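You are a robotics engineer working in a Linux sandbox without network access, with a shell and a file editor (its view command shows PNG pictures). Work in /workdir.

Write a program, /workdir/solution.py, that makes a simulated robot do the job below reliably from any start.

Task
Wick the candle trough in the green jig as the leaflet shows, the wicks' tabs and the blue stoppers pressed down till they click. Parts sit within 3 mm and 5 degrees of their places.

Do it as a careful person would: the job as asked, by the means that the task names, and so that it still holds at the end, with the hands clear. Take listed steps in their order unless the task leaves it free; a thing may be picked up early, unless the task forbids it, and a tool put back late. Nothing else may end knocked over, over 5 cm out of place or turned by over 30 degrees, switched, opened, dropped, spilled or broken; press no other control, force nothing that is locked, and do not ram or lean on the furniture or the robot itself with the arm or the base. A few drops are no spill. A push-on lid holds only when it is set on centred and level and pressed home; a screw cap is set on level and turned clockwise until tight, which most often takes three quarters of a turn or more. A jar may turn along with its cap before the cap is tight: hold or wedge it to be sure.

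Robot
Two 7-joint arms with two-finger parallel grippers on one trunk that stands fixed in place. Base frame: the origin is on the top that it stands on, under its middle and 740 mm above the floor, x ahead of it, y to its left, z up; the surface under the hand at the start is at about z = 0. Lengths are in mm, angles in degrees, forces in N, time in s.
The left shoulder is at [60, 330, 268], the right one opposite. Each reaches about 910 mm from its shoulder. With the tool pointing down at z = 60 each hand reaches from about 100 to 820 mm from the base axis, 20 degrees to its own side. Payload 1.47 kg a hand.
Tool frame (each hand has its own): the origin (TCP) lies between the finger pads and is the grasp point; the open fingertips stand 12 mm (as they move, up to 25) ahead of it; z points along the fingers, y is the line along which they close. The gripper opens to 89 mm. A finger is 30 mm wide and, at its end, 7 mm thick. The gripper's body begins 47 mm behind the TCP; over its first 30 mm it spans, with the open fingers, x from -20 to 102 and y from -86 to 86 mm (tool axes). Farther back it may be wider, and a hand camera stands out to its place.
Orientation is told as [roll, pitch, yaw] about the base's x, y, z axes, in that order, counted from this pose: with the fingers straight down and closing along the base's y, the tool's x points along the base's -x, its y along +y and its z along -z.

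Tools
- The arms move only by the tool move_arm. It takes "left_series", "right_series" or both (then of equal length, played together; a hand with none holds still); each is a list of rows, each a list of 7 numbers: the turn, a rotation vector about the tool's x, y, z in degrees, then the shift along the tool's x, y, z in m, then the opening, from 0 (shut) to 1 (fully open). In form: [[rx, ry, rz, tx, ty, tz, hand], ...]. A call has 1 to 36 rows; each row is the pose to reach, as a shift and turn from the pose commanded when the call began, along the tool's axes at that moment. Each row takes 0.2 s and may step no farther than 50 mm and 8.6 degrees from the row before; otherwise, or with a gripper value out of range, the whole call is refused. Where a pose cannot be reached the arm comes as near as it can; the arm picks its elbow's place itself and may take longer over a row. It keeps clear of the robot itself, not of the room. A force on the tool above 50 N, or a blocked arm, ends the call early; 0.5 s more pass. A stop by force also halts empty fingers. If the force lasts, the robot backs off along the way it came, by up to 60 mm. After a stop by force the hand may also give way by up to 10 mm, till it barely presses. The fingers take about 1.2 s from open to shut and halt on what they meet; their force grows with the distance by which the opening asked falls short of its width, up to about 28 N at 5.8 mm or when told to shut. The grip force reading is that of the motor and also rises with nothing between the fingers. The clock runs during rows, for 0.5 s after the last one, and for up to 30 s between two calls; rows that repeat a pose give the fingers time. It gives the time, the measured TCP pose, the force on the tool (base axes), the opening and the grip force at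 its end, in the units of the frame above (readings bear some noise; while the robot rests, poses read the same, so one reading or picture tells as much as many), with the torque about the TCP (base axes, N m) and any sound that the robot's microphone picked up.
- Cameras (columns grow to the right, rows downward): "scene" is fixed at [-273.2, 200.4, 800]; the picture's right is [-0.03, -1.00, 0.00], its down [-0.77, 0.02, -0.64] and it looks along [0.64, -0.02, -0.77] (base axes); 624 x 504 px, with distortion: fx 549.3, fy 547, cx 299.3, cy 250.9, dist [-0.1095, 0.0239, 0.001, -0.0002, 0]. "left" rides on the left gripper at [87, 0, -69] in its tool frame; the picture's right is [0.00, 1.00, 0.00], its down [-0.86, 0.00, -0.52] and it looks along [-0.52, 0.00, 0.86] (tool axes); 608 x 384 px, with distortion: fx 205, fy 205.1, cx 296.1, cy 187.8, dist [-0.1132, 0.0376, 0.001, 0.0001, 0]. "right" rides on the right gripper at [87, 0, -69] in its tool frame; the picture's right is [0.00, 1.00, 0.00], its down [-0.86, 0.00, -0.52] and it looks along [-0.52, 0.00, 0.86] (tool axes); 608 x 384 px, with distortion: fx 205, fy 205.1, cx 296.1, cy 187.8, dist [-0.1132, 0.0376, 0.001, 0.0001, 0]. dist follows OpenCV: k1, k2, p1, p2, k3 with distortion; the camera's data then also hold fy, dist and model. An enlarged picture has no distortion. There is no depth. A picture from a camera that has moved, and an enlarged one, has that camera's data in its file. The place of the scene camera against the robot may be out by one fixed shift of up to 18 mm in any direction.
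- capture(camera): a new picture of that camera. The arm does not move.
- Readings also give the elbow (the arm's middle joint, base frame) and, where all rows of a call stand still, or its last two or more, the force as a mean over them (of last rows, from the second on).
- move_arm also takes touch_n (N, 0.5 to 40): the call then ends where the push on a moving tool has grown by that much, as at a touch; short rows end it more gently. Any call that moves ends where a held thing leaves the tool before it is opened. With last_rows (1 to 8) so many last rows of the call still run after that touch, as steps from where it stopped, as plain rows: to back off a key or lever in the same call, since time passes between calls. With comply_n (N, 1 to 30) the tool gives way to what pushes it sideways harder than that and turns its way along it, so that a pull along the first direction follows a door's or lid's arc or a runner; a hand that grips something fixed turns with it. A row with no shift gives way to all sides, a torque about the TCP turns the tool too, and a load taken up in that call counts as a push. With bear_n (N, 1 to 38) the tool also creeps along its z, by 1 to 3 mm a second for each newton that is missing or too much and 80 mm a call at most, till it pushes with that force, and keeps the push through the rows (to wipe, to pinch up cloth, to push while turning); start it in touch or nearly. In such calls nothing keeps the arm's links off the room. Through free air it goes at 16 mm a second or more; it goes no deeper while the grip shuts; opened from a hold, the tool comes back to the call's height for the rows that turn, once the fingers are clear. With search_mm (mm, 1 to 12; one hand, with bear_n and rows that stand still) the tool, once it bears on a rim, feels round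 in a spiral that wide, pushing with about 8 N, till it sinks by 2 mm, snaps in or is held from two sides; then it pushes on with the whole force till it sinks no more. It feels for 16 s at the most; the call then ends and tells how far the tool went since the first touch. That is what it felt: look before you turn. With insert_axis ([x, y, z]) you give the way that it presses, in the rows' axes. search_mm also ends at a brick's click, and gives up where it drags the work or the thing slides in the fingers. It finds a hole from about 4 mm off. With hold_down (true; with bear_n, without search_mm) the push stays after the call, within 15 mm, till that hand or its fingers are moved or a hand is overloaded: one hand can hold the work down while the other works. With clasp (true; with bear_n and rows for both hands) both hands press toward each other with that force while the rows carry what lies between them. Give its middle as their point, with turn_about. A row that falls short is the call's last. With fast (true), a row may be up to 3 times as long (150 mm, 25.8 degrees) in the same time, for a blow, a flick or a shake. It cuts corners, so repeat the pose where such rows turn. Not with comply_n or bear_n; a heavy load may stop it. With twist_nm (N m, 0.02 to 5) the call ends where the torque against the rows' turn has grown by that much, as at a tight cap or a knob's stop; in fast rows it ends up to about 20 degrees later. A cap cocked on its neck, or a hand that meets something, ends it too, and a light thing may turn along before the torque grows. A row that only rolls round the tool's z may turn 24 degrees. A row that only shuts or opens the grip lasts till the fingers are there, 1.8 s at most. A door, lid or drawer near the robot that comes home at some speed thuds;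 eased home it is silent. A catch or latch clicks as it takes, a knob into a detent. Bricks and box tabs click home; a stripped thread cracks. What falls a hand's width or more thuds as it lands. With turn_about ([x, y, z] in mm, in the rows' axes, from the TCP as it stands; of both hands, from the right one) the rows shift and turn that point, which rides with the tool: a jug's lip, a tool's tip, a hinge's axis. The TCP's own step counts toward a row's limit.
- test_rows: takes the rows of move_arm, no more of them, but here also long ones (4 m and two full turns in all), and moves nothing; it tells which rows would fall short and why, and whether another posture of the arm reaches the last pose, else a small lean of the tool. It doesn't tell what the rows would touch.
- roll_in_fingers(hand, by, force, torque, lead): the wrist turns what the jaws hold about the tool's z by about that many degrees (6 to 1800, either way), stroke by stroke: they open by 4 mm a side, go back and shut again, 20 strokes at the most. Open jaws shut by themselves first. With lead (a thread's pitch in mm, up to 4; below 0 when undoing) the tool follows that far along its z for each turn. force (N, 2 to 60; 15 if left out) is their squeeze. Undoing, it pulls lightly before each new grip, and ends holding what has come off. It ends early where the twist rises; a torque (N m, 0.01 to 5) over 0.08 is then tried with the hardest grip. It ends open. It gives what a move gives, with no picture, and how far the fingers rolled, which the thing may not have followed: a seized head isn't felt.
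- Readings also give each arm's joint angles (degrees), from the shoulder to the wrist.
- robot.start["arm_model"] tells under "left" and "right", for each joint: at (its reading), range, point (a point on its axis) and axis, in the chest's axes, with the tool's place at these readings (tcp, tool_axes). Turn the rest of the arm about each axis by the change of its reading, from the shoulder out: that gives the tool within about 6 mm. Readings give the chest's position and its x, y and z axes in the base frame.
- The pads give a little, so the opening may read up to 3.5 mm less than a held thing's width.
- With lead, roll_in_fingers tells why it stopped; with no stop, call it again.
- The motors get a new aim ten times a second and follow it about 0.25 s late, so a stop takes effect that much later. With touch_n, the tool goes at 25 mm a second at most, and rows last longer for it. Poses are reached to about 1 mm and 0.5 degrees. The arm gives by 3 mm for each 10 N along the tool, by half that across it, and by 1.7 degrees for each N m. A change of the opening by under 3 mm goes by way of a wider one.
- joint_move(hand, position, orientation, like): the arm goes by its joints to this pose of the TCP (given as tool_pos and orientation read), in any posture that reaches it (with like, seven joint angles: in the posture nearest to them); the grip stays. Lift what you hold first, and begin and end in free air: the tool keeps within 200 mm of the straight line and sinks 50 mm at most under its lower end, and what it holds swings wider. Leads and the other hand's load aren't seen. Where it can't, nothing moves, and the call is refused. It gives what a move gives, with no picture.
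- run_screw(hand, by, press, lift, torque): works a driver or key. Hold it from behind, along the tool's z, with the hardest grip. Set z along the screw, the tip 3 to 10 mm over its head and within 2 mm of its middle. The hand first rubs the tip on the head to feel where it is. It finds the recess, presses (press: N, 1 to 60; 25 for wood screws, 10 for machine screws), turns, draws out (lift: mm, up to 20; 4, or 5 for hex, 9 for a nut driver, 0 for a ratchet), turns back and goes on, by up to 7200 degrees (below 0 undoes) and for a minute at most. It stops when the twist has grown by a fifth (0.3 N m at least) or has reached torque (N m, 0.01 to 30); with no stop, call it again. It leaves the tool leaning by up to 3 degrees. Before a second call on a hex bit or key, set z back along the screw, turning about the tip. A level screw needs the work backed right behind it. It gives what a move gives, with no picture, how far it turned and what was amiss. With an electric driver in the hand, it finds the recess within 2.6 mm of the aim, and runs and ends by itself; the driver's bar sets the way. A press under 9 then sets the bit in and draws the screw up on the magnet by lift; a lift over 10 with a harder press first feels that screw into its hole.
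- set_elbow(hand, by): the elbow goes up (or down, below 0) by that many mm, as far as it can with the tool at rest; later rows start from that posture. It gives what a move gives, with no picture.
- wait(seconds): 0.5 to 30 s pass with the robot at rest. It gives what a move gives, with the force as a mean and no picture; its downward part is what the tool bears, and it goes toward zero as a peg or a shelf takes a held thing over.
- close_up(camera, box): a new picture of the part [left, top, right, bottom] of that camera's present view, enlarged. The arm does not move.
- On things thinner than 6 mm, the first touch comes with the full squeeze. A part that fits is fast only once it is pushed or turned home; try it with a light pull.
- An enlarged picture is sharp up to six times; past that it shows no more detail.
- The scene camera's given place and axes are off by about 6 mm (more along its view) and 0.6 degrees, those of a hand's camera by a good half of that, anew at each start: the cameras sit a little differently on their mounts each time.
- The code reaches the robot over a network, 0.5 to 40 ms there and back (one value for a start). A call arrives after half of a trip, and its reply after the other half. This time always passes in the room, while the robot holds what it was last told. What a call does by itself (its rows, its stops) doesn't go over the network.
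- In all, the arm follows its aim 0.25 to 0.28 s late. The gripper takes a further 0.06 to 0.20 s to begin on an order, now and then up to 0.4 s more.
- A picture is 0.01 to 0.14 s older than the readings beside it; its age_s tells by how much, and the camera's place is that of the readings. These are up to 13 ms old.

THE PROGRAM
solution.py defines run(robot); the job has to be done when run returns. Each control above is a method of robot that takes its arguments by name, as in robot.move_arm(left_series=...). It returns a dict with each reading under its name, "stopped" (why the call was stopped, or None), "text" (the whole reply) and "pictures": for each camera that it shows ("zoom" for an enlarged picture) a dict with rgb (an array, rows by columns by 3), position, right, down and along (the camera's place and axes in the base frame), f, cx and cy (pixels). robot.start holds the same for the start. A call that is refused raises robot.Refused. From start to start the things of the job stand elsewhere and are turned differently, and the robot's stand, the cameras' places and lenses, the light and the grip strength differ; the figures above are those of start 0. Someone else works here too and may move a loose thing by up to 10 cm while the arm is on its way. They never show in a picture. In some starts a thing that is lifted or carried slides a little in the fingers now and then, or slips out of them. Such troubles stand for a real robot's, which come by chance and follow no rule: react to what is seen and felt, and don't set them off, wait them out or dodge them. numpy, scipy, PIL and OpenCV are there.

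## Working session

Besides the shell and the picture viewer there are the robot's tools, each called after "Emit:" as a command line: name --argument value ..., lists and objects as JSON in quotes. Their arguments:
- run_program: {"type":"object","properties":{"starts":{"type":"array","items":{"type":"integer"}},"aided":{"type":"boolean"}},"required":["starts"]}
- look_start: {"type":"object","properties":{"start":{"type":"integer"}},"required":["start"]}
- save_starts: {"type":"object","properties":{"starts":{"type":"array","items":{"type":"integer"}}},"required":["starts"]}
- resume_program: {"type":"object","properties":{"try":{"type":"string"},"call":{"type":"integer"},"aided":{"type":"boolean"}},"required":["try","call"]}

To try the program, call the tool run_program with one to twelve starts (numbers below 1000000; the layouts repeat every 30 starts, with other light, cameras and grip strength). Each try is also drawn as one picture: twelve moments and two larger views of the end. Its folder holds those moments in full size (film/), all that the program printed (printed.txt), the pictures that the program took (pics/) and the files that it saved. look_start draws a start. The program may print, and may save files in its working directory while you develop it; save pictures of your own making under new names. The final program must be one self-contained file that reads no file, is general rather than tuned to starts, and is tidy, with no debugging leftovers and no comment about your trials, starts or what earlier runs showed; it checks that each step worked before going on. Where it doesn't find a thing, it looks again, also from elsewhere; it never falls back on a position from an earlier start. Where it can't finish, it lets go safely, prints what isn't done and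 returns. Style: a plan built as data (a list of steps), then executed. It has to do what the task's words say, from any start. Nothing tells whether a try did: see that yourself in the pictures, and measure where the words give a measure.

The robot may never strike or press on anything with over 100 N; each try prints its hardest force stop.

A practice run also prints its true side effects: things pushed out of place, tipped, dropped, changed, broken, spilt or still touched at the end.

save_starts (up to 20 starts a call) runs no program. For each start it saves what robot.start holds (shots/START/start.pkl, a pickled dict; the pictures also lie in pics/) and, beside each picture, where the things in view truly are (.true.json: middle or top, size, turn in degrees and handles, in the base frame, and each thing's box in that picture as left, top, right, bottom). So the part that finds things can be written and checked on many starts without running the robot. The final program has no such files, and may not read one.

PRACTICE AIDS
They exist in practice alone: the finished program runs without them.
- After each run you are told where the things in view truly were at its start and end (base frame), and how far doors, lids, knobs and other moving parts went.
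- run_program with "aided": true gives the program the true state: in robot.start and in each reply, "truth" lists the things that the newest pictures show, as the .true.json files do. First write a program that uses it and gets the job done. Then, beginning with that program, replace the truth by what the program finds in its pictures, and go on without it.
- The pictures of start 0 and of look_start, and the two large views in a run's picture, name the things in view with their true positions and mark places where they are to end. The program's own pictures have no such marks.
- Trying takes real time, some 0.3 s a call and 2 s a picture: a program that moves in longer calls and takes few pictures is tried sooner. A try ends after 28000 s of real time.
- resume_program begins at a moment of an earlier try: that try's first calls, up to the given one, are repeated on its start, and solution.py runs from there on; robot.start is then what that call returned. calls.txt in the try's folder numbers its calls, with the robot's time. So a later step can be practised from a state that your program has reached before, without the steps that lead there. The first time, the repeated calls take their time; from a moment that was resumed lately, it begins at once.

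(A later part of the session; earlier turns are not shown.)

Emit:
run_program --starts '[5]' --aided true

```text
start 5: the program ran to its end; ended at 278 s after 187 calls; force stops 0; side effects: wk bar is still touched; picture: runs/012_start5/film.png
truly, at the start (base frame, mm): candle trough middle [606.0, 388.0, 23.0], turned -150.0 degrees; centring bar middle [354.0, 448.0, 16.0], turned -136.0 degrees; trough wick middle [255.0, 25.0, 51.0], turned -124.0 degrees; wick stopper middle [148.0, 216.0, 18.0], turned -112.0 degrees; trough wick middle [231.0, -12.0, 51.0], turned -124.0 degrees; wick stopper middle [130.0, 175.0, 18.0], turned -112.0 degrees; trough wick middle [206.0, -50.0, 51.0], turned -124.0 degrees; wick stopper middle [112.0, 134.0, 18.0], turned -112.0 degrees; leaflet middle [610.0, 29.0, 133.0], turned -132.0 degrees; bar rest middle [345.0, 458.0, 6.0], turned -136.0 degrees; wick holder middle [231.0, -12.0, 7.0], turned -124.0 degrees; stopper holder middle [130.0, 175.0, 7.0], turned -114.0 degrees
truly, at the end (base frame, mm): candle trough middle [327.0, 203.0, 35.0], turned -135.0 degrees; centring bar middle [354.0, 448.0, 131.0], turned -136.0 degrees; trough wick middle [366.0, 242.0, 62.0], turned -15.0 degrees; wick stopper middle [148.0, 216.0, 18.0], turned -112.0 degrees; trough wick middle [327.0, 203.0, 62.0], turned 16.0 degrees; wick stopper middle [130.0, 175.0, 18.0], turned -112.0 degrees; trough wick middle [288.0, 164.0, 62.0], turned -45.0 degrees; wick stopper middle [112.0, 134.0, 18.0], turned -112.0 degrees; bar rest middle [345.0, 458.0, 6.0], turned -136.0 degrees; stopper holder middle [130.0, 175.0, 7.0], turned -114.0 degrees; leaflet middle [610.0, 29.0, 133.0], turned -132.0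 degrees; wick holder middle [230.0, -12.0, 7.0], turned -123.0 degrees
STEP trough left -15
gap 0.10521788839489687 
trough in jig [ 0.59 -0.75 12.  ]
STEP wick left -30
gap -0.6959354640628419 heard: snap
STEP wick left -15
gap -0.11956766861214874 heard: snap
STEP wick left -30
gap -0.2975633886931348 heard: snap
trough in jig [-0.06 -0.15 12.  ]
tip in jig [-55.25   1.41 107.36]
tip in jig [ -0.64   1.1  107.44]
tip in jig [ 54.41   1.22 107.55]
STEP bar left -30
Traceback (most recent call last):
  File "solution.py", line 1157, in run
    try: _run(_Spy(robot))
         ~~~~^^^^^^^^^^^^^
  File "solution.py", line 1100, in run
    seat_part(cell, hand, step, cell.one(step.base).place @ flat(step.x, 0, step.z))
    ~~~~~~~~~^^^^^^^^^^^^^^^^^^^^^^^^^^^^^^^^^^^^^^^^^^^^^^^^^^^^^^^^^^^^^^^^^^^^^^^
  File "solution.py", line 1045, in seat_part
    seat = seat @ flat(yaw=spins(thing.kind)[hand.reach(tracks, balls=hand_balls(thing.kind.release))])
                                             ~~~~~~~~~~^^^^^^^^^^^^^^^^^^^^^^^^^^^^^^^^^^^^^^^^^^^^^^
  File "solution.py", line 732, in reach
    raise Trouble(reason)
<run_path>.Trouble: the left hand can't get there

real time 279
```

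```bash
cd /workdir && wc -l parts/*.py dev/*.py && cat parts/p1_geometry.py parts/p2_views.py
```

```text
   72 parts/p1_geometry.py
   94 parts/p2_views.py
   90 parts/p3_search.py
  146 parts/p4_fit.py
  205 parts/p5_chain.py
  152 parts/p6_hand.py
  177 parts/p7_cell.py
  166 parts/p8_skills.py
  109 dev/base.py
   14 dev/cam.py
   18 dev/conv.py
   16 dev/data.py
   58 dev/debug.py
   13 dev/e1.py
   22 dev/e2.py
   27 dev/e3.py
   16 dev/e4.py
   19 dev/e5.py
   19 dev/e6.py
   21 dev/e7.py
   17 dev/lib.py
   20 dev/m1.py
   15 dev/m2.py
   22 dev/m3.py
   19 dev/ov.py
   35 dev/perview.py
   16 dev/rect.py
   28 dev/t_fit.py
   20 dev/t_ov.py
   33 dev/t_plan.py
   25 dev/t_search.py
   26 dev/top.py
   57 dev/woodcal.py
 1787 total
"""Wick the candle trough: trough into the jig, three wicks, centring bar, three stoppers.

Lengths are in mm and angles in degrees. A pose is a 4 x 4 matrix in the base frame.
"""
import itertools
from collections import namedtuple

import cv2
import numpy as np
from scipy.sparse.csgraph import dijkstra
from scipy.spatial.transform import Rotation

# ---------------------------------------------------------------- geometry

UP = np.array([0.0, 0.0, 1.0])
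FINGERS_DOWN = np.diag([-1.0, 1.0, -1.0, 1.0])
inv = np.linalg.inv
norm = np.linalg.norm


class Trouble(Exception):
    """A step did not go as planned; it may be worth another try."""


def pose(shift=(0, 0, 0), turn=(0, 0, 0)):
    """The pose with this shift and this rotation vector."""
    matrix = np.eye(4)
    matrix[:3, :3] = Rotation.from_rotvec(turn, degrees=True).as_matrix()
    matrix[:3, 3] = shift
    return matrix


def flat(x=0.0, y=0.0, z=0.0, yaw=0.0):
    return pose((x, y, z), (0, 0, yaw))


def raised(matrix, by):
    return flat(z=by) @ matrix


def moved(matrix, points):
    return np.asarray(points, float) @ matrix[:3, :3].T + matrix[:3, 3]


def turn_of(matrix):
    return Rotation.from_matrix(matrix[..., :3, :3]).as_rotvec(degrees=True)


def yaw_of(matrix):
    return np.degrees(np.arctan2(matrix[1, 0], matrix[0, 0]))


def lean_of(matrix):
    return np.degrees(np.arccos(np.clip(matrix[2, 2], -1, 1)))


def apart(a, b):
    return norm(a[:3, 3] - b[:3, 3])


def ramp(value, low, high):
    return np.clip((value - low) / (high - low), 0, 1)


def box(xs, ys, zs):
    """The corners of a box."""
    return np.array(list(itertools.product(xs, ys, zs)), float)


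def ring(radius, z, x=0.0):
    angle = np.linspace(0, 2 * np.pi, 48, endpoint=False)
    return np.column_stack([x + radius * np.cos(angle), radius * np.sin(angle), np.full(48, z)])


# ---------------------------------------------------------------- pictures

WOOD_CHROMA = np.array([0.35, -0.36])  # log(red / green), log(blue / green) of the bench top


class Eye:
    """What has been learnt about one hand's camera: its colour cast and how it sits."""

    def __init__(self):
        self.cast, self.fix, self.calibrated = np.zeros(2, "f4"), np.eye(4), False

    def tune(self, rgb):
        """Takes the colour cast from the bench top in a picture."""
        chroma, wood = chroma_of(rgb)[rgb.max(2) > 50], WOOD_CHROMA
        for _ in range(10):
            near = norm(chroma - wood, axis=1) < 0.2
            wood = chroma[near].mean(0) if near.any() else wood
        self.cast = (wood - WOOD_CHROMA).astype("f4")


def chroma_of(rgb):
    level = np.log(rgb.astype("f4") + 6)
    return level[..., ::2] - level[..., 1:2]


class View:
    """One picture with its camera; robot_parts are convex parts that may be in the way."""

    def __init__(self, picture, eye, robot_parts=()):
        self.eye, self.robot_parts = eye, robot_parts
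        self.rgb = cv2.GaussianBlur(picture["rgb"].astype("f4"), (0, 0), 0.7)
        self.size = np.array(self.rgb.shape[1::-1])
        self.mount = np.eye(4)
        self.mount[:3] = np.column_stack([picture[k] for k in ("right", "down", "along", "position")])
        self.focal = np.array([picture["f"], picture.get("fy", picture["f"])])
        self.middle = np.array([picture["cx"], picture["cy"]]) - 0.5
        self.dist = picture.get("dist", np.zeros(5))
        self.classify()

    def classify(self):
        """Notes how much each pixel looks like each material, from 0 to 1."""
        u, v = np.moveaxis(chroma_of(self.rgb) - self.eye.cast, 2, 0)
        warm, level = ramp(u - v, 0.25, 0.45), self.rgb[..., 1]
        wood = warm * ramp(u + 0.65 * v, -0.02, 0.04) * ramp(-v, 0.1, 0.2)
        light = level / (np.median(level[wood > 0.5]) if (wood > 0.5).mean() > 0.02 else 110.0)
        self.colours = {
            None: np.ones_like(u),
            "wood": wood,
            "tan": ramp(u - v, 0.2, 0.28) * ramp(-u - 0.65 * v, -0.02, 0.02) * ramp(u, 0.0, 0.05)
            * ramp(light, 0.7, 1.0),
            "green": ramp(-u, 0.05, 0.25) * ramp(-v, -0.02, 0.08),
            "purple": ramp(u, 0.0, 0.12) * ramp(v, 0.05, 0.25),
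            "blue": ramp(-u, 0.02, 0.2) * ramp(v, 0.1, 0.3),
            "pale": ramp(-np.hypot(u, v), -0.22, -0.1) * ramp(light, 0.8, 1.2),
            "grey": ramp(-np.hypot(u, v), -0.22, -0.1),
            "dark": ramp(-light, -0.9, -0.5),
        }

    @property
    def camera(self):
        return self.mount @ self.eye.fix

    @property
    def hidden(self):
        return self.cover(self.robot_parts)

    def project(self, points, camera=None):
        """Pixels and depths of points."""
        local = moved(inv(self.camera if camera is None else camera), points)
        depth = local[..., 2]
        x, y = np.moveaxis(local[..., :2], -1, 0) / np.maximum(depth, 1.0)
        k1, k2, p1, p2, k3 = self.dist
        r2 = x * x + y * y
        gain = 1 + r2 * (k1 + r2 * (k2 + r2 * k3))
        bent = np.stack([x * gain + 2 * p1 * x * y + p2 * (r2 + 2 * x * x),
                         y * gain + 2 * p2 * x * y + p1 * (r2 + 2 * y * y)], -1)
        return np.clip(bent * self.focal + self.middle, -3e4, 3e4), depth

    def cover(self, parts):
        """The mask of the pixels that these convex parts take up."""
        mask = np.zeros(self.rgb.shape[:2], "u1")
        for part in parts:
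            pixels, depth = self.project(part)
            if (depth > 5).sum() > 2:
                hull = cv2.convexHull((pixels[depth > 5] * 8).round().astype("i4"))
                cv2.fillConvexPoly(mask, hull, 1, shift=3)
        return mask.astype("f4")


def sample(image, pixels, beyond=0.0):
    """The image's values at an array (rows, columns, 2) of pixels."""
    return cv2.remap(image, pixels.astype("f4"), None, cv2.INTER_LINEAR, borderValue=(beyond,) * 3)
```

```bash
cd /workdir && cat parts/p3_search.py parts/p4_fit.py
```

```text
# ---------------------------------------------------------------- rough search on the bench

CELL = 4.0
GRID = np.stack(np.meshgrid(np.arange(-600, 1150, CELL), np.arange(-1000, 1000, CELL), indexing="ij"), -1)


def slab(colour, length, width, heights, gap):
    """Patches that describe a block of one colour with bare wood around it."""
    body = [(0, 0, length - 6, width - 6)]
    rim = [(0, side * (width / 2 + gap), length, 12) for side in (-1, 1)]
    ends = [(side * (length / 2 + gap), 0, 12, width) for side in (-1, 1)]
    inside = [(colour, z, 0.6 / len(heights), body) for z in heights]
    return inside + [(colour, heights[-1], -0.25, rim), (colour, heights[-1], -0.15, ends)]


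# Patches are (colour, height, weight, rectangles as x, y, length, width); a negative weight asks for wood.
PATTERNS = {
    "jig": slab("green", 259, 89, (0, 12), 30),
    "trough": slab("purple", 180, 56, (0, 44), 30),
    "bar": slab("pale", 230, 22, (20,), 16),
    "holder": slab("tan", 140, 44, (14,), 16),
    "leaflet": [("pale", 12, 0.25, [(0, -88, 410, 8)]), ("pale", 130, 0.15, [(0, -5, 410, 8)]),
                ("green", 52, 0.3, [(-22, -60, 120, 16), (130, -60, 125, 16)]), ("pale", 0, -0.3, [(0, -110, 410, 12)]),
                ("pale", 0, -0.2, [(-232, -76, 28, 20), (232, -76, 28, 20)])],
}


class Survey:
    """Several pictures laid onto the bench, to search for things by their colour and size."""

    def __init__(self, views, hiding=()):
        self.views, self.planes = views, {}
        self.open = [1 - np.maximum(view.hidden, view.cover(hiding)) for view in views]

    def votes(self, colour, z):
        """How many pictures show this colour at each cell of the plane at height z."""
        if z not in self.planes:
            points = np.dstack([GRID, np.full(GRID.shape[:2], z)])
            self.planes[z] = [np.where(depth[..., None] > 20, pixels, -9).astype("f4")
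                              for pixels, depth in (view.project(points) for view in self.views)]
        return sum(sample(view.colours[colour] * free, pixels)
                   for view, free, pixels in zip(self.views, self.open, self.planes[z]))

    def evidence(self, colour, z):
        """From 1 where all pictures show the colour to -1 where all show bare wood."""
        yes, no = self.votes(colour, z), self.votes("wood", z)
        return (yes - no) / (yes + no + 0.3)

    def bench(self):
        """The pose and the half sizes of the bench top that the robot stands on."""
        wood = cv2.morphologyEx((self.votes("wood", 0) > 0.8).astype("u1"), cv2.MORPH_OPEN, np.ones((5, 5), "u1"))
        _, labels = cv2.connectedComponents(cv2.dilate(wood, np.ones((15, 15), "u1")))
        near = labels[(norm(GRID - (250, 0), axis=2) < 450) & (wood > 0)]
        if not near.size:
            raise Trouble("the bench is not in view")
        middle, size, yaw = cv2.minAreaRect(GRID[(labels == np.bincount(near).argmax()) & (wood > 0)].astype("f4"))
        return flat(*middle, yaw=yaw), np.array(size) / 2 + CELL

    def find(self, patches, allowed, count=1, turns=180):
        """The best places of a pattern, each as (score, pose)."""
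        maps = [self.evidence(colour, z).astype("f4") for colour, z, _, _ in patches]
        middle = np.argwhere(allowed).mean(0)
        side = int(2 * norm(np.argwhere(allowed) - middle, axis=1).max()) + 130
        best, best_yaw = np.full(allowed.shape, -1.0), np.zeros(allowed.shape)
        for yaw in np.arange(0, turns, 4.0):
            warp = cv2.getRotationMatrix2D(middle[::-1], -yaw, 1)
            warp[:, 2] += side / 2 - middle[::-1]
            score = np.zeros((side, side), "f4")
            for evidence, (_, _, weight, shapes) in zip(maps, patches):
                turned = cv2.warpAffine(evidence, warp, (side, side))
                for x, y, length, width in shapes:
                    mean = cv2.blur(turned, (int(width / CELL) | 1, int(length / CELL) | 1))
                    score += weight / len(shapes) * np.roll(mean, (-round(x / CELL), -round(y / CELL)), (0, 1))
            score = cv2.warpAffine(score, warp, allowed.shape[::-1], flags=cv2.INTER_LINEAR | cv2.WARP_INVERSE_MAP)
            best_yaw[score > best] = yaw
            best = np.maximum(best, score)
        best[~allowed] = -1
        found = []
        for _ in range(count):
            cell = np.unravel_index(best.argmax(), best.shape)
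            found.append((best[cell], flat(*GRID[cell], yaw=best_yaw[cell])))
            best[within(found[-1][1], (110, 35))] = -1
        return found


def within(place, half):
    """The cells of the grid that lie in a rectangle."""
    return (abs((GRID - place[:2, 3]) @ place[:2, :2]) < half).all(2)


# ---------------------------------------------------------------- fine fit of outlines

def rounded(length, width, radius, z):
    """The outline of a rectangle with round corners."""
    arc = ring(radius, z)[1::2]
    return arc + np.sign(arc) * (length / 2 - radius, width / 2 - radius, 0)


def turned_part(*profile, x=0.0):
    """The hull of a round part, from pairs of radius and height."""
    return np.vstack([ring(radius, z, x) for radius, z in profile])


SEATS = (-54, 0, 54)  # where the rings, the wicks and the bar's holes lie along the jig
SLOTS = (-45, 0, 45)  # where the parts stand along their holders
PLATE_TOP, RING_FLOOR, POCKET_FLOOR, BAR_TOP, WICK_LENGTH = 12.0, 17.0, 58.0, 66.0, 90.5
POSTS = [box((side * 92, side * 125.5), (-24, 24), (12, 68)) for side in (-1, 1)]
GUIDES = [box((a * 52, a * 72), (b * 28.5, b * 40), (12, 22)) for a in (-1, 1) for b in (-1, 1)]
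EARS = [box((side * 128, side * 152), (-14, 14), (0, 9)) for side in (-1, 1)]
TAB, STEM = turned_part((9.4, 0.1), (9.4, 0.6)), turned_part((1.25, 9), (1.25, WICK_LENGTH))
STOPPER = turned_part((7.5, 0), (7.5, 12), (6.5, 13))
SPIGOT = turned_part((3.7, -5), (3.7, 0))

# A shape is a list of layers (colour, convex parts, parts that hide them), with its origin in the middle of its foot.
# The colour None stands for any edge, a leading minus for a hole in that colour.
SHAPES = {
    "jig": [("green", [box((-129.5, 129.5), (-44.5, 44.5), (0, 11.7)), *POSTS], GUIDES + EARS)],
    "trough": [("purple", [np.vstack([rounded(178, 54, 7, 0), rounded(180, 56, 8, 1.5),
                                      rounded(180, 56, 8, 44.5), rounded(178, 54, 7, 46)])], [])],
    "bar": [("pale", [box((-115, 115), (-11, 11), (0, 8))], []), ("-pale", [ring(4.3, 7.5, x) for x in SEATS], [])],
    "wick": [(None, [TAB], [STEM]), ("bright", [STEM], [])],
    "stopper": [("blue", [STOPPER, SPIGOT], [])],
    "wick holder": [("tan", [box((-70, 70), (-24, 24), (14,))], [])],
    "stopper holder": [("tan", [box((-70, 70), (-20, 20), (14,))], [])],
    "leaflet": [("pale", [np.vstack([box((-210, 210), (-96, 96), (0,)), box((-210, 210), (90,), (265,))])], [])],
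}


def bodies(name, place):
    """The convex parts of a thing where it stands."""
    return [moved(place, part) for part in SHAPES[name][0][1] + SHAPES[name][0][2]]


def outline(view, place, layer, hidden):
    """Points on the visible outline of a layer, in its own frame, with their outward normals in the picture."""
    _, parts, blockers = layer
    points, normals = [], []
    spacing = np.clip(norm(np.ptp(view.project(moved(place, np.vstack(parts)))[0], axis=0)) / 70, 2, 7)
    for part in parts:
        pixels = view.project(moved(place, part))[0]
        order = cv2.convexHull(pixels.astype("f4"), returnPoints=False)[:, 0]
        steps = np.roll(pixels[order], -1, 0) - pixels[order]
        ends = np.cumsum(norm(steps, axis=1))
        marks = np.arange(0.01, ends[-1], spacing)
        edge = np.searchsorted(ends, marks)
        share = (ends[edge] - marks) / norm(steps[edge], axis=1)
        points.append(part[order][edge] * share[:, None] + part[np.roll(order, -1)][edge] * (1 - share[:, None]))
        normals.append(steps[edge, ::-1] * (1, -1) / norm(steps[edge], axis=1, keepdims=True))
    points, normals = np.vstack(points), np.vstack(normals)
    pixels = view.project(moved(place, points))[0]
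    own = view.cover([moved(place, part) for part in parts + blockers])
    free = sample(np.maximum(own, hidden), (pixels + 3 * normals)[None], 1.0)[0] < 0.2
    free &= sample(hidden, (pixels - 3 * normals)[None], 1.0)[0] < 0.2
    return points[free], normals[free]


def edge_strength(view, colour, pixels, normals):
    """How much the picture looks like a layer's edge at pixels (n, k, 2) with normals (n, 2), from 0 to 1."""
    normals = normals[:, None]
    inner, outer = (sample(view.rgb, pixels + by * normals) for by in (-0.8, 0.8))
    change = inner[..., 2] - outer[..., 2] if colour == "bright" else abs(inner - outer).mean(2)
    contrast = np.maximum(change, 0) / (inner.mean(2) + outer.mean(2) + 40)
    strength = contrast / (contrast + 0.04) * (np.minimum(inner.max(2), outer.max(2)) > 0)
    if colour in (None, "bright"):
        return strength
    inner, outer = (sample(view.colours[colour.lstrip("-")], pixels + by * normals) for by in (-2.5, 2.5))
    return strength * ramp(outer - inner if colour[0] == "-" else inner - outer, -0.05, 0.6)


def find_edges(view, place, shape, hidden, reach, jointly):
    """Outline points, their normals, the pixels of the edges found within reach (mm) and the strength of those."""
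    layers = [(layer[0], *outline(view, place, layer, hidden)) for layer in shape]
    layers = [(colour, points, normals, view.project(moved(place, points))[0])
              for colour, points, normals in layers if len(points)]
    if not layers:
        return np.zeros((0, 3)), np.zeros((0, 2)), np.zeros((0, 2)), np.zeros(0)
    points, normals, pixels = (np.vstack([layer[i] for layer in layers]) for i in (1, 2, 3))
    span = max(2.5, reach * view.focal[0] / np.median(view.project(moved(place, points))[1]))
    if jointly:
        steps = np.linspace(-span, span, min(61, int(span * 1.3) | 1))
        shifts = np.dstack(np.meshgrid(steps, steps)).reshape(1, -1, 2)
        total = sum(edge_strength(view, colour, at[:, None] + shifts, out).sum(0) for colour, _, out, at in layers)
        best = (total * (1 - 0.1 * norm(shifts[0], axis=1) / span)).argmax()
        return points, normals, pixels + shifts[0, best], np.full(len(points), 0.5)
    steps = np.arange(-span, span + 0.1, 0.25 if span < 12 else 0.5)
    strength = np.vstack([edge_strength(view, colour, at[:, None] + steps[:, None] * out[:, None], out)
                          for colour, _, out, at in layers])
    peak = (strength * (1 - 0.25 * abs(steps) / span)).argmax(1)
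    height = strength[np.arange(len(peak)), peak]
    mass = np.maximum(strength - 0.75 * height[:, None], 0) * (abs(steps - steps[peak, None]) < 2) + 1e-9
    offset = mass @ steps / mass.sum(1)
    return points, normals, pixels + offset[:, None] * normals, height


FLAT = (20, 20, 0, 0, 0, 10)  # how far a thing that lies flat may be from a guess: shifts, then turns
CAMERA_PLAY = (4, 4, 5, 0.5, 0.5, 0.5)


def fit(shape, guess, views, play=FLAT, reach=12.0, hiding=(), pivot=None, calibrate=False):
    """The pose at which a shape's outline matches the views, and the share of the outline that was seen to match.

    play is about the axes of pivot. With calibrate, how the views' camera sits is fitted as well.
    """
    pivot = guess if pivot is None else pivot
    spread = np.r_[play, CAMERA_PLAY if calibrate else np.zeros(6)].astype(float)
    free = np.nonzero(spread)[0]
    hidden = [np.maximum(view.hidden, view.cover(hiding)) for view in views]

    def unpack(values):
        values = values * spread
        return pivot @ pose(values[:3], values[3:6]) @ inv(pivot) @ guess, pose(values[6:9], values[9:])

    def misfit(values):
        place, fix = unpack(values)
        return np.concatenate([
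            ((view.project(moved(place, points), view.mount @ fix if calibrate else None)[0] - found) * normals).sum(1)
            for view, (points, normals, found, _) in zip(views, edges)])

    values = np.zeros(12)
    for stage, span in enumerate([reach, *(s for s in (8, 5, 3, 2) if s < reach), 1.2, 0.8, 0.6]):
        edges = [find_edges(view, unpack(values)[0], shape, mask, span, stage == 0) for view, mask in zip(views, hidden)]
        strength = np.concatenate([edge[3] for edge in edges])
        if len(strength) < 12:
            return guess, 0.0
        for _ in range(4):
            errors = misfit(values)
            slopes = np.column_stack([(misfit(values + 1e-3 * np.eye(12)[i]) - errors) / 1e-3 for i in free])
            scale = max(0.7, 1.5 * np.median(abs(errors[strength >= min(0.15, strength.max())])))
            weights = ramp(strength, 0.08, 0.45) / (1 + (errors / scale) ** 2) / (3 * scale ** 2)
            values[free] -= np.linalg.solve(slopes.T @ (weights[:, None] * slopes) + np.eye(len(free)),
                                            slopes.T @ (weights * errors) + values[free])
        if calibrate:
            views[0].eye.fix = unpack(values)[1]
    return unpack(values)[0], float(np.mean((strength > 0.2) & (abs(misfit(values)) < 1.5)))
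```

```bash
cd /workdir && cat parts/p5_chain.py parts/p6_hand.py
```

```text
# ---------------------------------------------------------------- kinematics and free space

Space = namedtuple("Space", "large small")  # solids to keep well away from, and solids that the fingers work among


def solid(place, half, radius=0.0):
    """An obstacle: a box with these half sizes, padded by radius."""
    return inv(place).astype("f4"), np.array(half, "f4"), radius


def distance(solids, points):
    """How far points are from the nearest solid."""
    least = np.full(points.shape[:-1], 1e3, "f4")
    for to_local, half, radius in solids:
        x, y, z = (abs(points @ to_local[i, :3] + to_local[i, 3]) - half[i] for i in range(3))
        outside = np.sqrt(np.maximum(x, 0) ** 2 + np.maximum(y, 0) ** 2 + np.maximum(z, 0) ** 2)
        least = np.minimum(least, outside + np.minimum(np.maximum(np.maximum(x, y), z), 0) - radius)
    return least


# The robot's fixed parts: the mast with its foot, plate and head, and the feet of the arms.
STAND = [solid(flat(z=0), (0, 0, 10), 50), solid(flat(z=60), (0, 0, 10), 40), solid(flat(-11, 0, 105), (86, 24, 8), 3),
         solid(pose((-92, 0, 490), (0, -13.7, 0)), (0, 0, 390), 21), solid(flat(-170, 0, 930), (60, 100, 60), 40),
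         solid(flat(60, 330), (0, 0, 150), 58), solid(flat(60, -330), (0, 0, 150), 58)]

# Balls that fill the links of an upright arm: link, ahead of its foot, towards the mast, height, radius.
LINK_BALLS = np.array([
    (1, 0, 0, 210, 52), (1, 0, 0, 268, 54), (1, 0, 60, 268, 56),
    (2, 0, 72, 285, 54), (2, 0, 72, 345, 54), (2, 0, 35, 385, 54), (2, 0, 0, 400, 52), (2, 0, 0, 450, 50),
    (3, 12, 25, 500, 50), (3, 12, -25, 500, 50), (3, 52, 55, 561, 50), (3, 52, 0, 561, 48), (3, 52, -55, 561, 50),
    (4, 20, 45, 620, 48), (4, 20, -45, 620, 48), (4, -15, 20, 670, 48), (4, -15, -20, 670, 48), (4, -25, 0, 730, 46),
    (5, -25, 0, 780, 44), (5, -25, 25, 840, 38), (5, -25, -25, 840, 38), (5, -25, 35, 900, 42), (5, -25, -35, 900, 42),
    (6, -65, 0, 903, 44), (6, -101, 0, 903, 44), (6, -101, 0, 945, 43), (6, -101, 0, 985, 42)], float)


def fingertip(opening):
    """How far the fingertips stand ahead of the tool point."""
    return np.sqrt(55 ** 2 - (opening / 2 - 8.7) ** 2) - 30


def finger_parts(opening):
    """The convex parts of the gripper that its own camera sees, in the tool frame."""
    tip, gap = fingertip(opening), opening / 2
    parts = [box((-28, 28), (-52, 52), (-47, -75))]
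    for side in (-1, 1):
        parts += [box((-15.5, 15.5), (side * gap, side * (gap + 7.5)), (tip + 0.5, tip - 40)),
                  box((-15.5, 15.5), (side * (gap + 5), side * (gap + 15)), (tip - 10, tip - 45)),
                  box((-19, 19), (side * (gap + 4), side * (60 + 0.6 * gap)), (tip - 33, -75))]
    return parts


def hand_balls(opening):
    """Balls (x, y, z, radius in the tool frame) that fill the gripper and its camera."""
    tip, gap = fingertip(opening), opening / 2
    balls = [(0, 0, -72, 29), (0, 0, -100, 33), (-40, 0, -88, 22), (-40, 0, -108, 22),
             (94, 0, -84, 22), (52, 0, -114, 11), (70, 0, -102, 11)]
    for side in (-1, 1):
        balls += [(0, side * 25, -72, 29), (0, side * 22, -100, 33), (0, side * 14, -128, 39), (0, side * 16, -162, 39),
                  (0, side * (gap + 16), tip - 45, 16), (0, side * (44 + 0.6 * gap), tip - 72, 17)]
        balls += [(x, side * (gap + 6), tip - back, 7) for x in (-8, 8) for back in (7, 22)]
    return np.array(balls, float)


class Chain:
    """One arm's kinematics and rough shape."""

    def __init__(self, start, side):
        model, chest = start["arm_model"][side], np.array(start["chest position"], float)
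        self.home, self.limits = np.array(model["at"], float), np.array(model["range"], float)
        self.points = np.array(model["point"], float) + chest
        self.axes = np.array(model["axis"], float) / norm(model["axis"], axis=1, keepdims=True)
        self.cross = np.cross(np.eye(3), self.axes[:, None])
        self.tool = pose(np.array(model["tcp"]) + chest)
        self.tool[:3, :3] = Rotation.from_matrix(np.array(model["tool_axes"]).T).as_matrix()
        self.foot = self.points[0] * (1, 1, 0)
        self.link = LINK_BALLS[:, 0].astype(int)
        upright = LINK_BALLS[:, 1:4] * (1, -np.sign(self.foot[1]), 1) + self.foot
        back = inv(self.links(np.zeros((1, 7)))[0, self.link])
        self.centres = np.einsum("kij,kj->ki", back[:, :3, :3], upright) + back[:, :3, 3]
        self.random = np.random.default_rng(0)

    def links(self, joints):
        """How each link has moved from its home posture; joints is (n, 7)."""
        angle = np.radians(joints - self.home)[..., None, None]
        step = np.tile(np.eye(4), (len(joints), 7, 1, 1))
        step[..., :3, :3] += np.sin(angle) * self.cross + (1 - np.cos(angle)) * (self.cross @ self.cross)
        step[..., :3, 3] = self.points - np.einsum("nkij,kj->nki", step[..., :3, :3], self.points)
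        links = [np.tile(np.eye(4), (len(joints), 1, 1))]
        for joint in range(7):
            links.append(links[-1] @ step[:, joint])
        return np.stack(links, 1)

    def forward(self, joints):
        return self.links(np.atleast_2d(joints))[:, 7] @ self.tool

    def solve(self, goals, joints, rounds=20):
        """Joint angles near the given ones for tool poses, and whether they reach them."""
        joints = np.array(joints, float)
        for _ in range(rounds):
            links = self.links(joints)
            tool = links[:, 7] @ self.tool
            axes = np.einsum("nkij,kj->nki", links[:, :7, :3, :3], self.axes)
            points = np.einsum("nkij,kj->nki", links[:, :7, :3, :3], self.points) + links[:, :7, :3, 3]
            turn = goals[..., :3, :3] @ tool[:, :3, :3].transpose(0, 2, 1)
            spin = (turn - turn.transpose(0, 2, 1))[:, (2, 0, 1), (1, 2, 0)] / 2
            angle = np.arctan2(norm(spin, axis=1), (np.trace(turn, axis1=1, axis2=2) - 1) / 2)
            error = np.hstack([(goals[..., :3, 3] - tool[:, :3, 3]) / 300,
                               spin * (angle / (norm(spin, axis=1) + 1e-12))[:, None]])
            slopes = np.concatenate([np.cross(axes, tool[:, None, :3, 3] - points) / 300, axes], 2)
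            normal = slopes.transpose(0, 2, 1) @ slopes + 1e-3 * np.eye(6)
            change = np.degrees(slopes @ np.linalg.solve(normal, error[..., None]))[..., 0]
            joints += change / np.maximum(1, abs(change).max(1, keepdims=True) / 35)
        return joints, norm(error, axis=1) < 2e-3

    def slack(self, joints):
        return np.minimum(joints - self.limits[:, 0], self.limits[:, 1] - joints)

    def balls(self, joints, hand):
        """The centres and radii of the balls of the links, then of the hand."""
        links = self.links(np.atleast_2d(joints))
        own, tool = links[:, self.link], links[:, 7] @ self.tool
        arm = np.einsum("nkij,kj->nki", own[..., :3, :3], self.centres) + own[..., :3, 3]
        tip = hand[:, :3] @ tool[:, :3, :3].transpose(0, 2, 1) + tool[:, None, :3, 3]
        return np.hstack([arm, tip]).astype("f4"), np.r_[LINK_BALLS[:, 4], hand[:, 3]].astype("f4")

    def room(self, joints, hand, space):
        """How near the arm comes to large things and to itself (n), and each of its balls to small things (n, k)."""
        centres, radii = self.balls(joints, hand)
        link = np.r_[self.link, np.full(len(hand), 7)]
        large = distance(space.large, centres) - radii
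        large[:, link == 1] = 1e3
        large[:, link > 2] = np.minimum(large, distance(STAND, centres) - radii)[:, link > 2]
        a, b = np.nonzero((link[:, None] >= link + 3) & (link[:, None] >= 5))
        own = norm(centres[:, a] - centres[:, b], axis=2) - radii[a] - radii[b]
        return np.minimum(large.min(1), own.min(1)), distance(space.small, centres[:, link > 3]) - radii[link > 3]

    def clearance(self, joints, hand, space):
        large, small = self.room(joints, hand, space)
        return np.minimum(large, small.min(1))

    def postures(self, tracks, hand, space, now):
        """For tracks (n, k) of tool poses, the cost and the joint angles (n, k, 7) of the best posture for each."""
        swings = np.array([-75, -35, 0, 35, 75])
        goals = np.repeat(tracks, len(swings), 0)
        wrist = goals[:, 0, :3, 3] - 246 * goals[:, 0, :3, 2] - self.foot
        bearing = np.degrees(np.arctan2(wrist[:, 1], wrist[:, 0])) * self.axes[0, 2]
        swing = np.tile(swings, len(tracks))
        joints = np.tile([0.0, -15, 0, 115, 0, 80, 0], (len(goals), 1))
        joints[:, 0], joints[:, 2] = bearing + swing, -swing
        joints, good = self.solve(goals[:, 0], joints, 25)
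        path = [(joints + 180) % 360 - 180]
        for k in range(1, tracks.shape[1]):
            joints, reached = self.solve(goals[:, k], path[-1], 6)
            path.append(joints)
            good &= reached
        path = np.stack(path, 1)
        slack = self.slack(path).min(1)
        good &= slack.min(1) > 4
        cost = np.where(good, 0.0, np.inf)
        if good.any():
            large, small = self.room(path[good].reshape(-1, 7), hand, space)
            large, small = large.reshape(good.sum(), -1).min(1), small.reshape(good.sum(), path.shape[1], -1).min(1)
            cost[good] = np.where((large > 4) & (small.min(1) > 0), 0.04 * np.maximum(0, 40 - large) ** 2, np.inf)
            cost[good] += 0.2 * np.maximum(0, 10 - small).sum(1)
        cost += (np.maximum(0, 20 - slack).sum(1) + np.maximum(0, 20 - abs(path[:, :, 5])).max(1)
                 + abs(path[:, 0, [2, 4]]) @ (0.06, 0.04))
        if now is not None:
            cost += 0.04 * abs(path[:, 0] - now).sum(1)
        cost = cost.reshape(len(tracks), -1)
        return cost.min(1), path.reshape(cost.shape + path.shape[1:])[np.arange(len(cost)), cost.argmin(1)]

    def route(self, start, goal, hand, space):
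        """Postures from start to goal between which the joints can go straight."""
        ends = np.array([start, goal])
        need = min(15, self.clearance(ends, hand, space).min() - 2)
        lifted = [self.solve(raised(self.forward(ends), by), ends, 10)[0] for by in (30, 70, 130, 220)]
        share = self.random.random((600, 1))
        spread = self.random.normal(size=(600, 7)) * self.random.choice([8, 20, 40], (600, 1))
        between = np.vstack([*lifted, start + share * (goal - start) + spread])
        tools = self.forward(between)
        between = between[(self.slack(between).min(1) > 4) & (tools[:, 2, 2] < -0.4)]
        nodes = np.vstack([ends, between[self.clearance(between, hand, space) > need + 5][:200]])
        places = self.forward(nodes)[:, :3, 3]
        weights = norm(nodes[:, None] - nodes, axis=2) + 0.4 * norm(places[:, None] - places, axis=2) + 10
        checked = set()
        for _ in range(1500):
            lengths, before = dijkstra(weights, indices=1, return_predecessors=True)
            if np.isinf(lengths[0]):
                break
            path = [0]
            while path[-1] != 1:
                path.append(before[path[-1]])
            for a, b in zip(path, path[1:]):
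                if (a, b) not in checked:
                    line = np.linspace(nodes[a], nodes[b], 2 + int(abs(nodes[a] - nodes[b])[:6].max() / 2
                                                                   + abs(nodes[a] - nodes[b])[6] / 8))
                    if self.clearance(line, hand, space).min() < need or self.forward(line)[:, 2, 2].max() > -0.1:
                        weights[a, b] = weights[b, a] = 0
                        break
                    checked.add((a, b))
            else:
                return nodes[path]
        raise Trouble("no free way for the arm")


# ---------------------------------------------------------------- one hand

FULL_OPENING = 89.0
BALL = np.vstack([ring(np.cos(a), np.sin(a))[::4] for a in np.radians([-70, -35, 0, 35, 70])])


class Slipped(Trouble):
    """The held thing has left the fingers."""


class Hand:
    """Moves one arm, keeps track of its commanded pose and takes its pictures."""

    def __init__(self, cell, side):
        self.cell, self.robot, self.side = cell, cell.robot, side
        self.chain = Chain(self.robot.start, side)
        self.note(self.robot.start)
        self.aim, self.opening, self.load, self.heard = self.tool, FULL_OPENING, None, ""
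        picture = self.robot.start["pictures"][side]
        self.eye = Eye()
        self.lens = View(picture, self.eye)
        self.mount = inv(self.tool) @ self.lens.mount

    def note(self, reply):
        turn = Rotation.from_euler("xyz", reply[self.side + "_orientation"], degrees=True).as_rotvec(degrees=True)
        self.tool = pose(reply[self.side + "_tool_pos"], turn) @ FINGERS_DOWN
        self.joints = np.array(reply[self.side + "_joint angles"], float)
        self.width = reply[self.side + "_gripper_width"]

    def call(self, control, **arguments):
        """Runs one of the robot's controls and says why it stopped, if it did."""
        reply = control(**arguments)
        for hand in self.cell.hands:
            hand.note(reply)
        self.heard += "".join(line for line in reply["text"].splitlines() if line.startswith("heard"))
        if self.load and ("left the tool" in (reply["stopped"] or "") or self.width < self.load.kind.width / 2 - 0.2):
            self.aim = self.tool
            self.load.place, self.load.state = self.tool @ self.load.in_hand, "lost"
            name, self.load = self.load.name, None
            raise Slipped(f"the {name} left the fingers")
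        return reply["stopped"]

    def rows(self, goal, step):
        """Rows along the straight way to goal that ease into it."""
        change = inv(self.aim) @ goal
        length = max(norm(change[:3, 3]), 4 * norm(turn_of(change)), 1e-6)
        left, stride = [0.0], min(1.0, step)
        while left[-1] + stride < length:
            left.append(left[-1] + stride)
            stride = min(2 * stride, step)
        whole = np.r_[turn_of(change), change[:3, 3] / 1000]
        return [[*(whole * (1 - rest / length)).tolist(), self.opening / FULL_OPENING] for rest in left[::-1]]

    def glide(self, goal, step=25.0, touch=None):
        """Goes straight to goal by up to step mm a row; true if a push of touch N ended that early."""
        start = self.aim
        step = max(step, max(apart(start, goal), 4 * norm(turn_of(inv(start) @ goal))) / 30)
        options = {"touch_n": touch} if touch else {}
        stopped = self.call(self.robot.move_arm, **{self.side + "_series": self.rows(goal, step)}, **options)
        if stopped and "as was asked" in stopped:
            way, change = goal[:3, 3] - start[:3, 3], inv(start) @ goal
            share = np.clip((self.tool - start)[:3, 3] @ way / max(way @ way, 1e-6), 0, 1)
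            self.aim = start @ pose(share * change[:3, 3], share * turn_of(change))
            return True
        if stopped or apart(self.tool, goal) > (12 if touch else 6):
            self.aim = self.tool
            raise Trouble(f"the {self.side} hand did not get where it was sent ({stopped or 'out of reach'})")
        self.aim = goal
        return False

    def can_glide(self, *goals):
        """Whether the arm, as it stands, can go straight through these poses."""
        changes = [inv(self.aim) @ goal for goal in goals]
        rows = [[*turn_of(c).tolist(), *(c[:3, 3] / 1000).tolist(), self.opening / FULL_OPENING] for c in changes]
        return "fall short" not in " ".join(self.robot.test_rows(**{self.side + "_series": rows}))

    def grip(self, opening):
        self.opening = opening
        self.call(self.robot.move_arm, **{self.side + "_series": [[0, 0, 0, 0, 0, 0, opening / FULL_OPENING]]})

    def balls(self):
        """The balls of the hand and of what it holds."""
        balls = hand_balls(self.width)
        if self.load:
            own = np.array(self.load.kind.balls, float)
            balls = np.vstack([balls, np.column_stack([moved(self.load.in_hand, own[:, :3]), own[:, 3]])])
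        return balls

    def travel(self, joints):
        """Goes to a posture along a free way, in short hops so that the robot keeps to that way."""
        route = self.chain.route(self.joints, joints, self.balls(), self.cell.space(self))
        for start, end in zip(route, route[1:]):
            hops = 1 + int(max(abs(end - start)[:6].max() / 40, abs(end - start)[6] / 120))
            for posture in np.linspace(start, end, hops + 1)[1:]:
                goal = self.chain.forward(posture)[0]
                angles = Rotation.from_matrix((goal @ FINGERS_DOWN)[:3, :3]).as_euler("xyz", degrees=True)
                try:
                    stopped = self.call(self.robot.joint_move, hand=self.side, position=goal[:3, 3].tolist(),
                                        orientation=angles.tolist(), like=posture.tolist())
                except self.robot.Refused as refusal:
                    raise Trouble(f"the {self.side} arm's move was refused: {refusal}") from None
                self.aim = self.tool if stopped else goal
                if stopped:
                    raise Trouble(f"the {self.side} arm was stopped: {stopped}")

    def reach(self, tracks, extra=0.0, balls=None, usable=None):
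        """Goes to the start of the best of some tracks and returns its index."""
        balls = hand_balls(self.opening) if balls is None else balls
        cost, joints = self.chain.postures(np.array(tracks), balls, self.cell.space(self), self.joints)
        cost, reason = cost + extra, f"the {self.side} hand can't get there"
        for index in np.argsort(cost)[:5]:
            if np.isinf(cost[index]):
                break
            try:
                self.travel(joints[index, 0])
            except Slipped:
                raise
            except Trouble as trouble:
                reason = str(trouble)
                continue
            if len(tracks[index]) == 1 or self.can_glide(*tracks[index][1:]):
                return index
        raise Trouble(reason)

    def look(self, points=None):
        """A picture from where the hand is: enlarged round some points, or the whole view."""
        self.call(self.robot.wait, seconds=0.5)
        low, high = np.zeros(2), self.lens.size
        if points is not None:
            pixels = self.lens.project(points, self.tool @ self.mount @ self.eye.fix)[0]
            size = np.clip(np.ptp(pixels, axis=0) + 12, self.lens.size / 6, self.lens.size)
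            low = np.clip((pixels.min(0) + pixels.max(0) - size) / 2, 0, self.lens.size - size)
            high = low + size
        if ((high - low) / self.lens.size).max() > 0.6:
            picture = self.robot.capture(camera=self.side)["pictures"][self.side]
        else:
            box_ = [int(value) for value in (*low, *high)]
            picture = self.robot.close_up(camera=self.side, box=box_)["pictures"]["zoom"]
        return View(picture, self.eye, self.robot_parts())

    def robot_parts(self):
        """The convex parts of the robot that may show in this hand's picture."""
        parts = [moved(self.tool, part) for part in finger_parts(self.width)]
        parts += [moved(inv(to_local), (box(*zip(-half, half))[:, None] + radius * BALL).reshape(-1, 3))
                  for to_local, half, radius in STAND]
        for hand in self.cell.hands:
            centres, radii = hand.chain.balls(hand.joints, hand_balls(hand.width))
            count = 13 if hand is self else len(radii)
            parts += [centre + radius * BALL for centre, radius in zip(centres[0, :count], radii)]
        return parts
```

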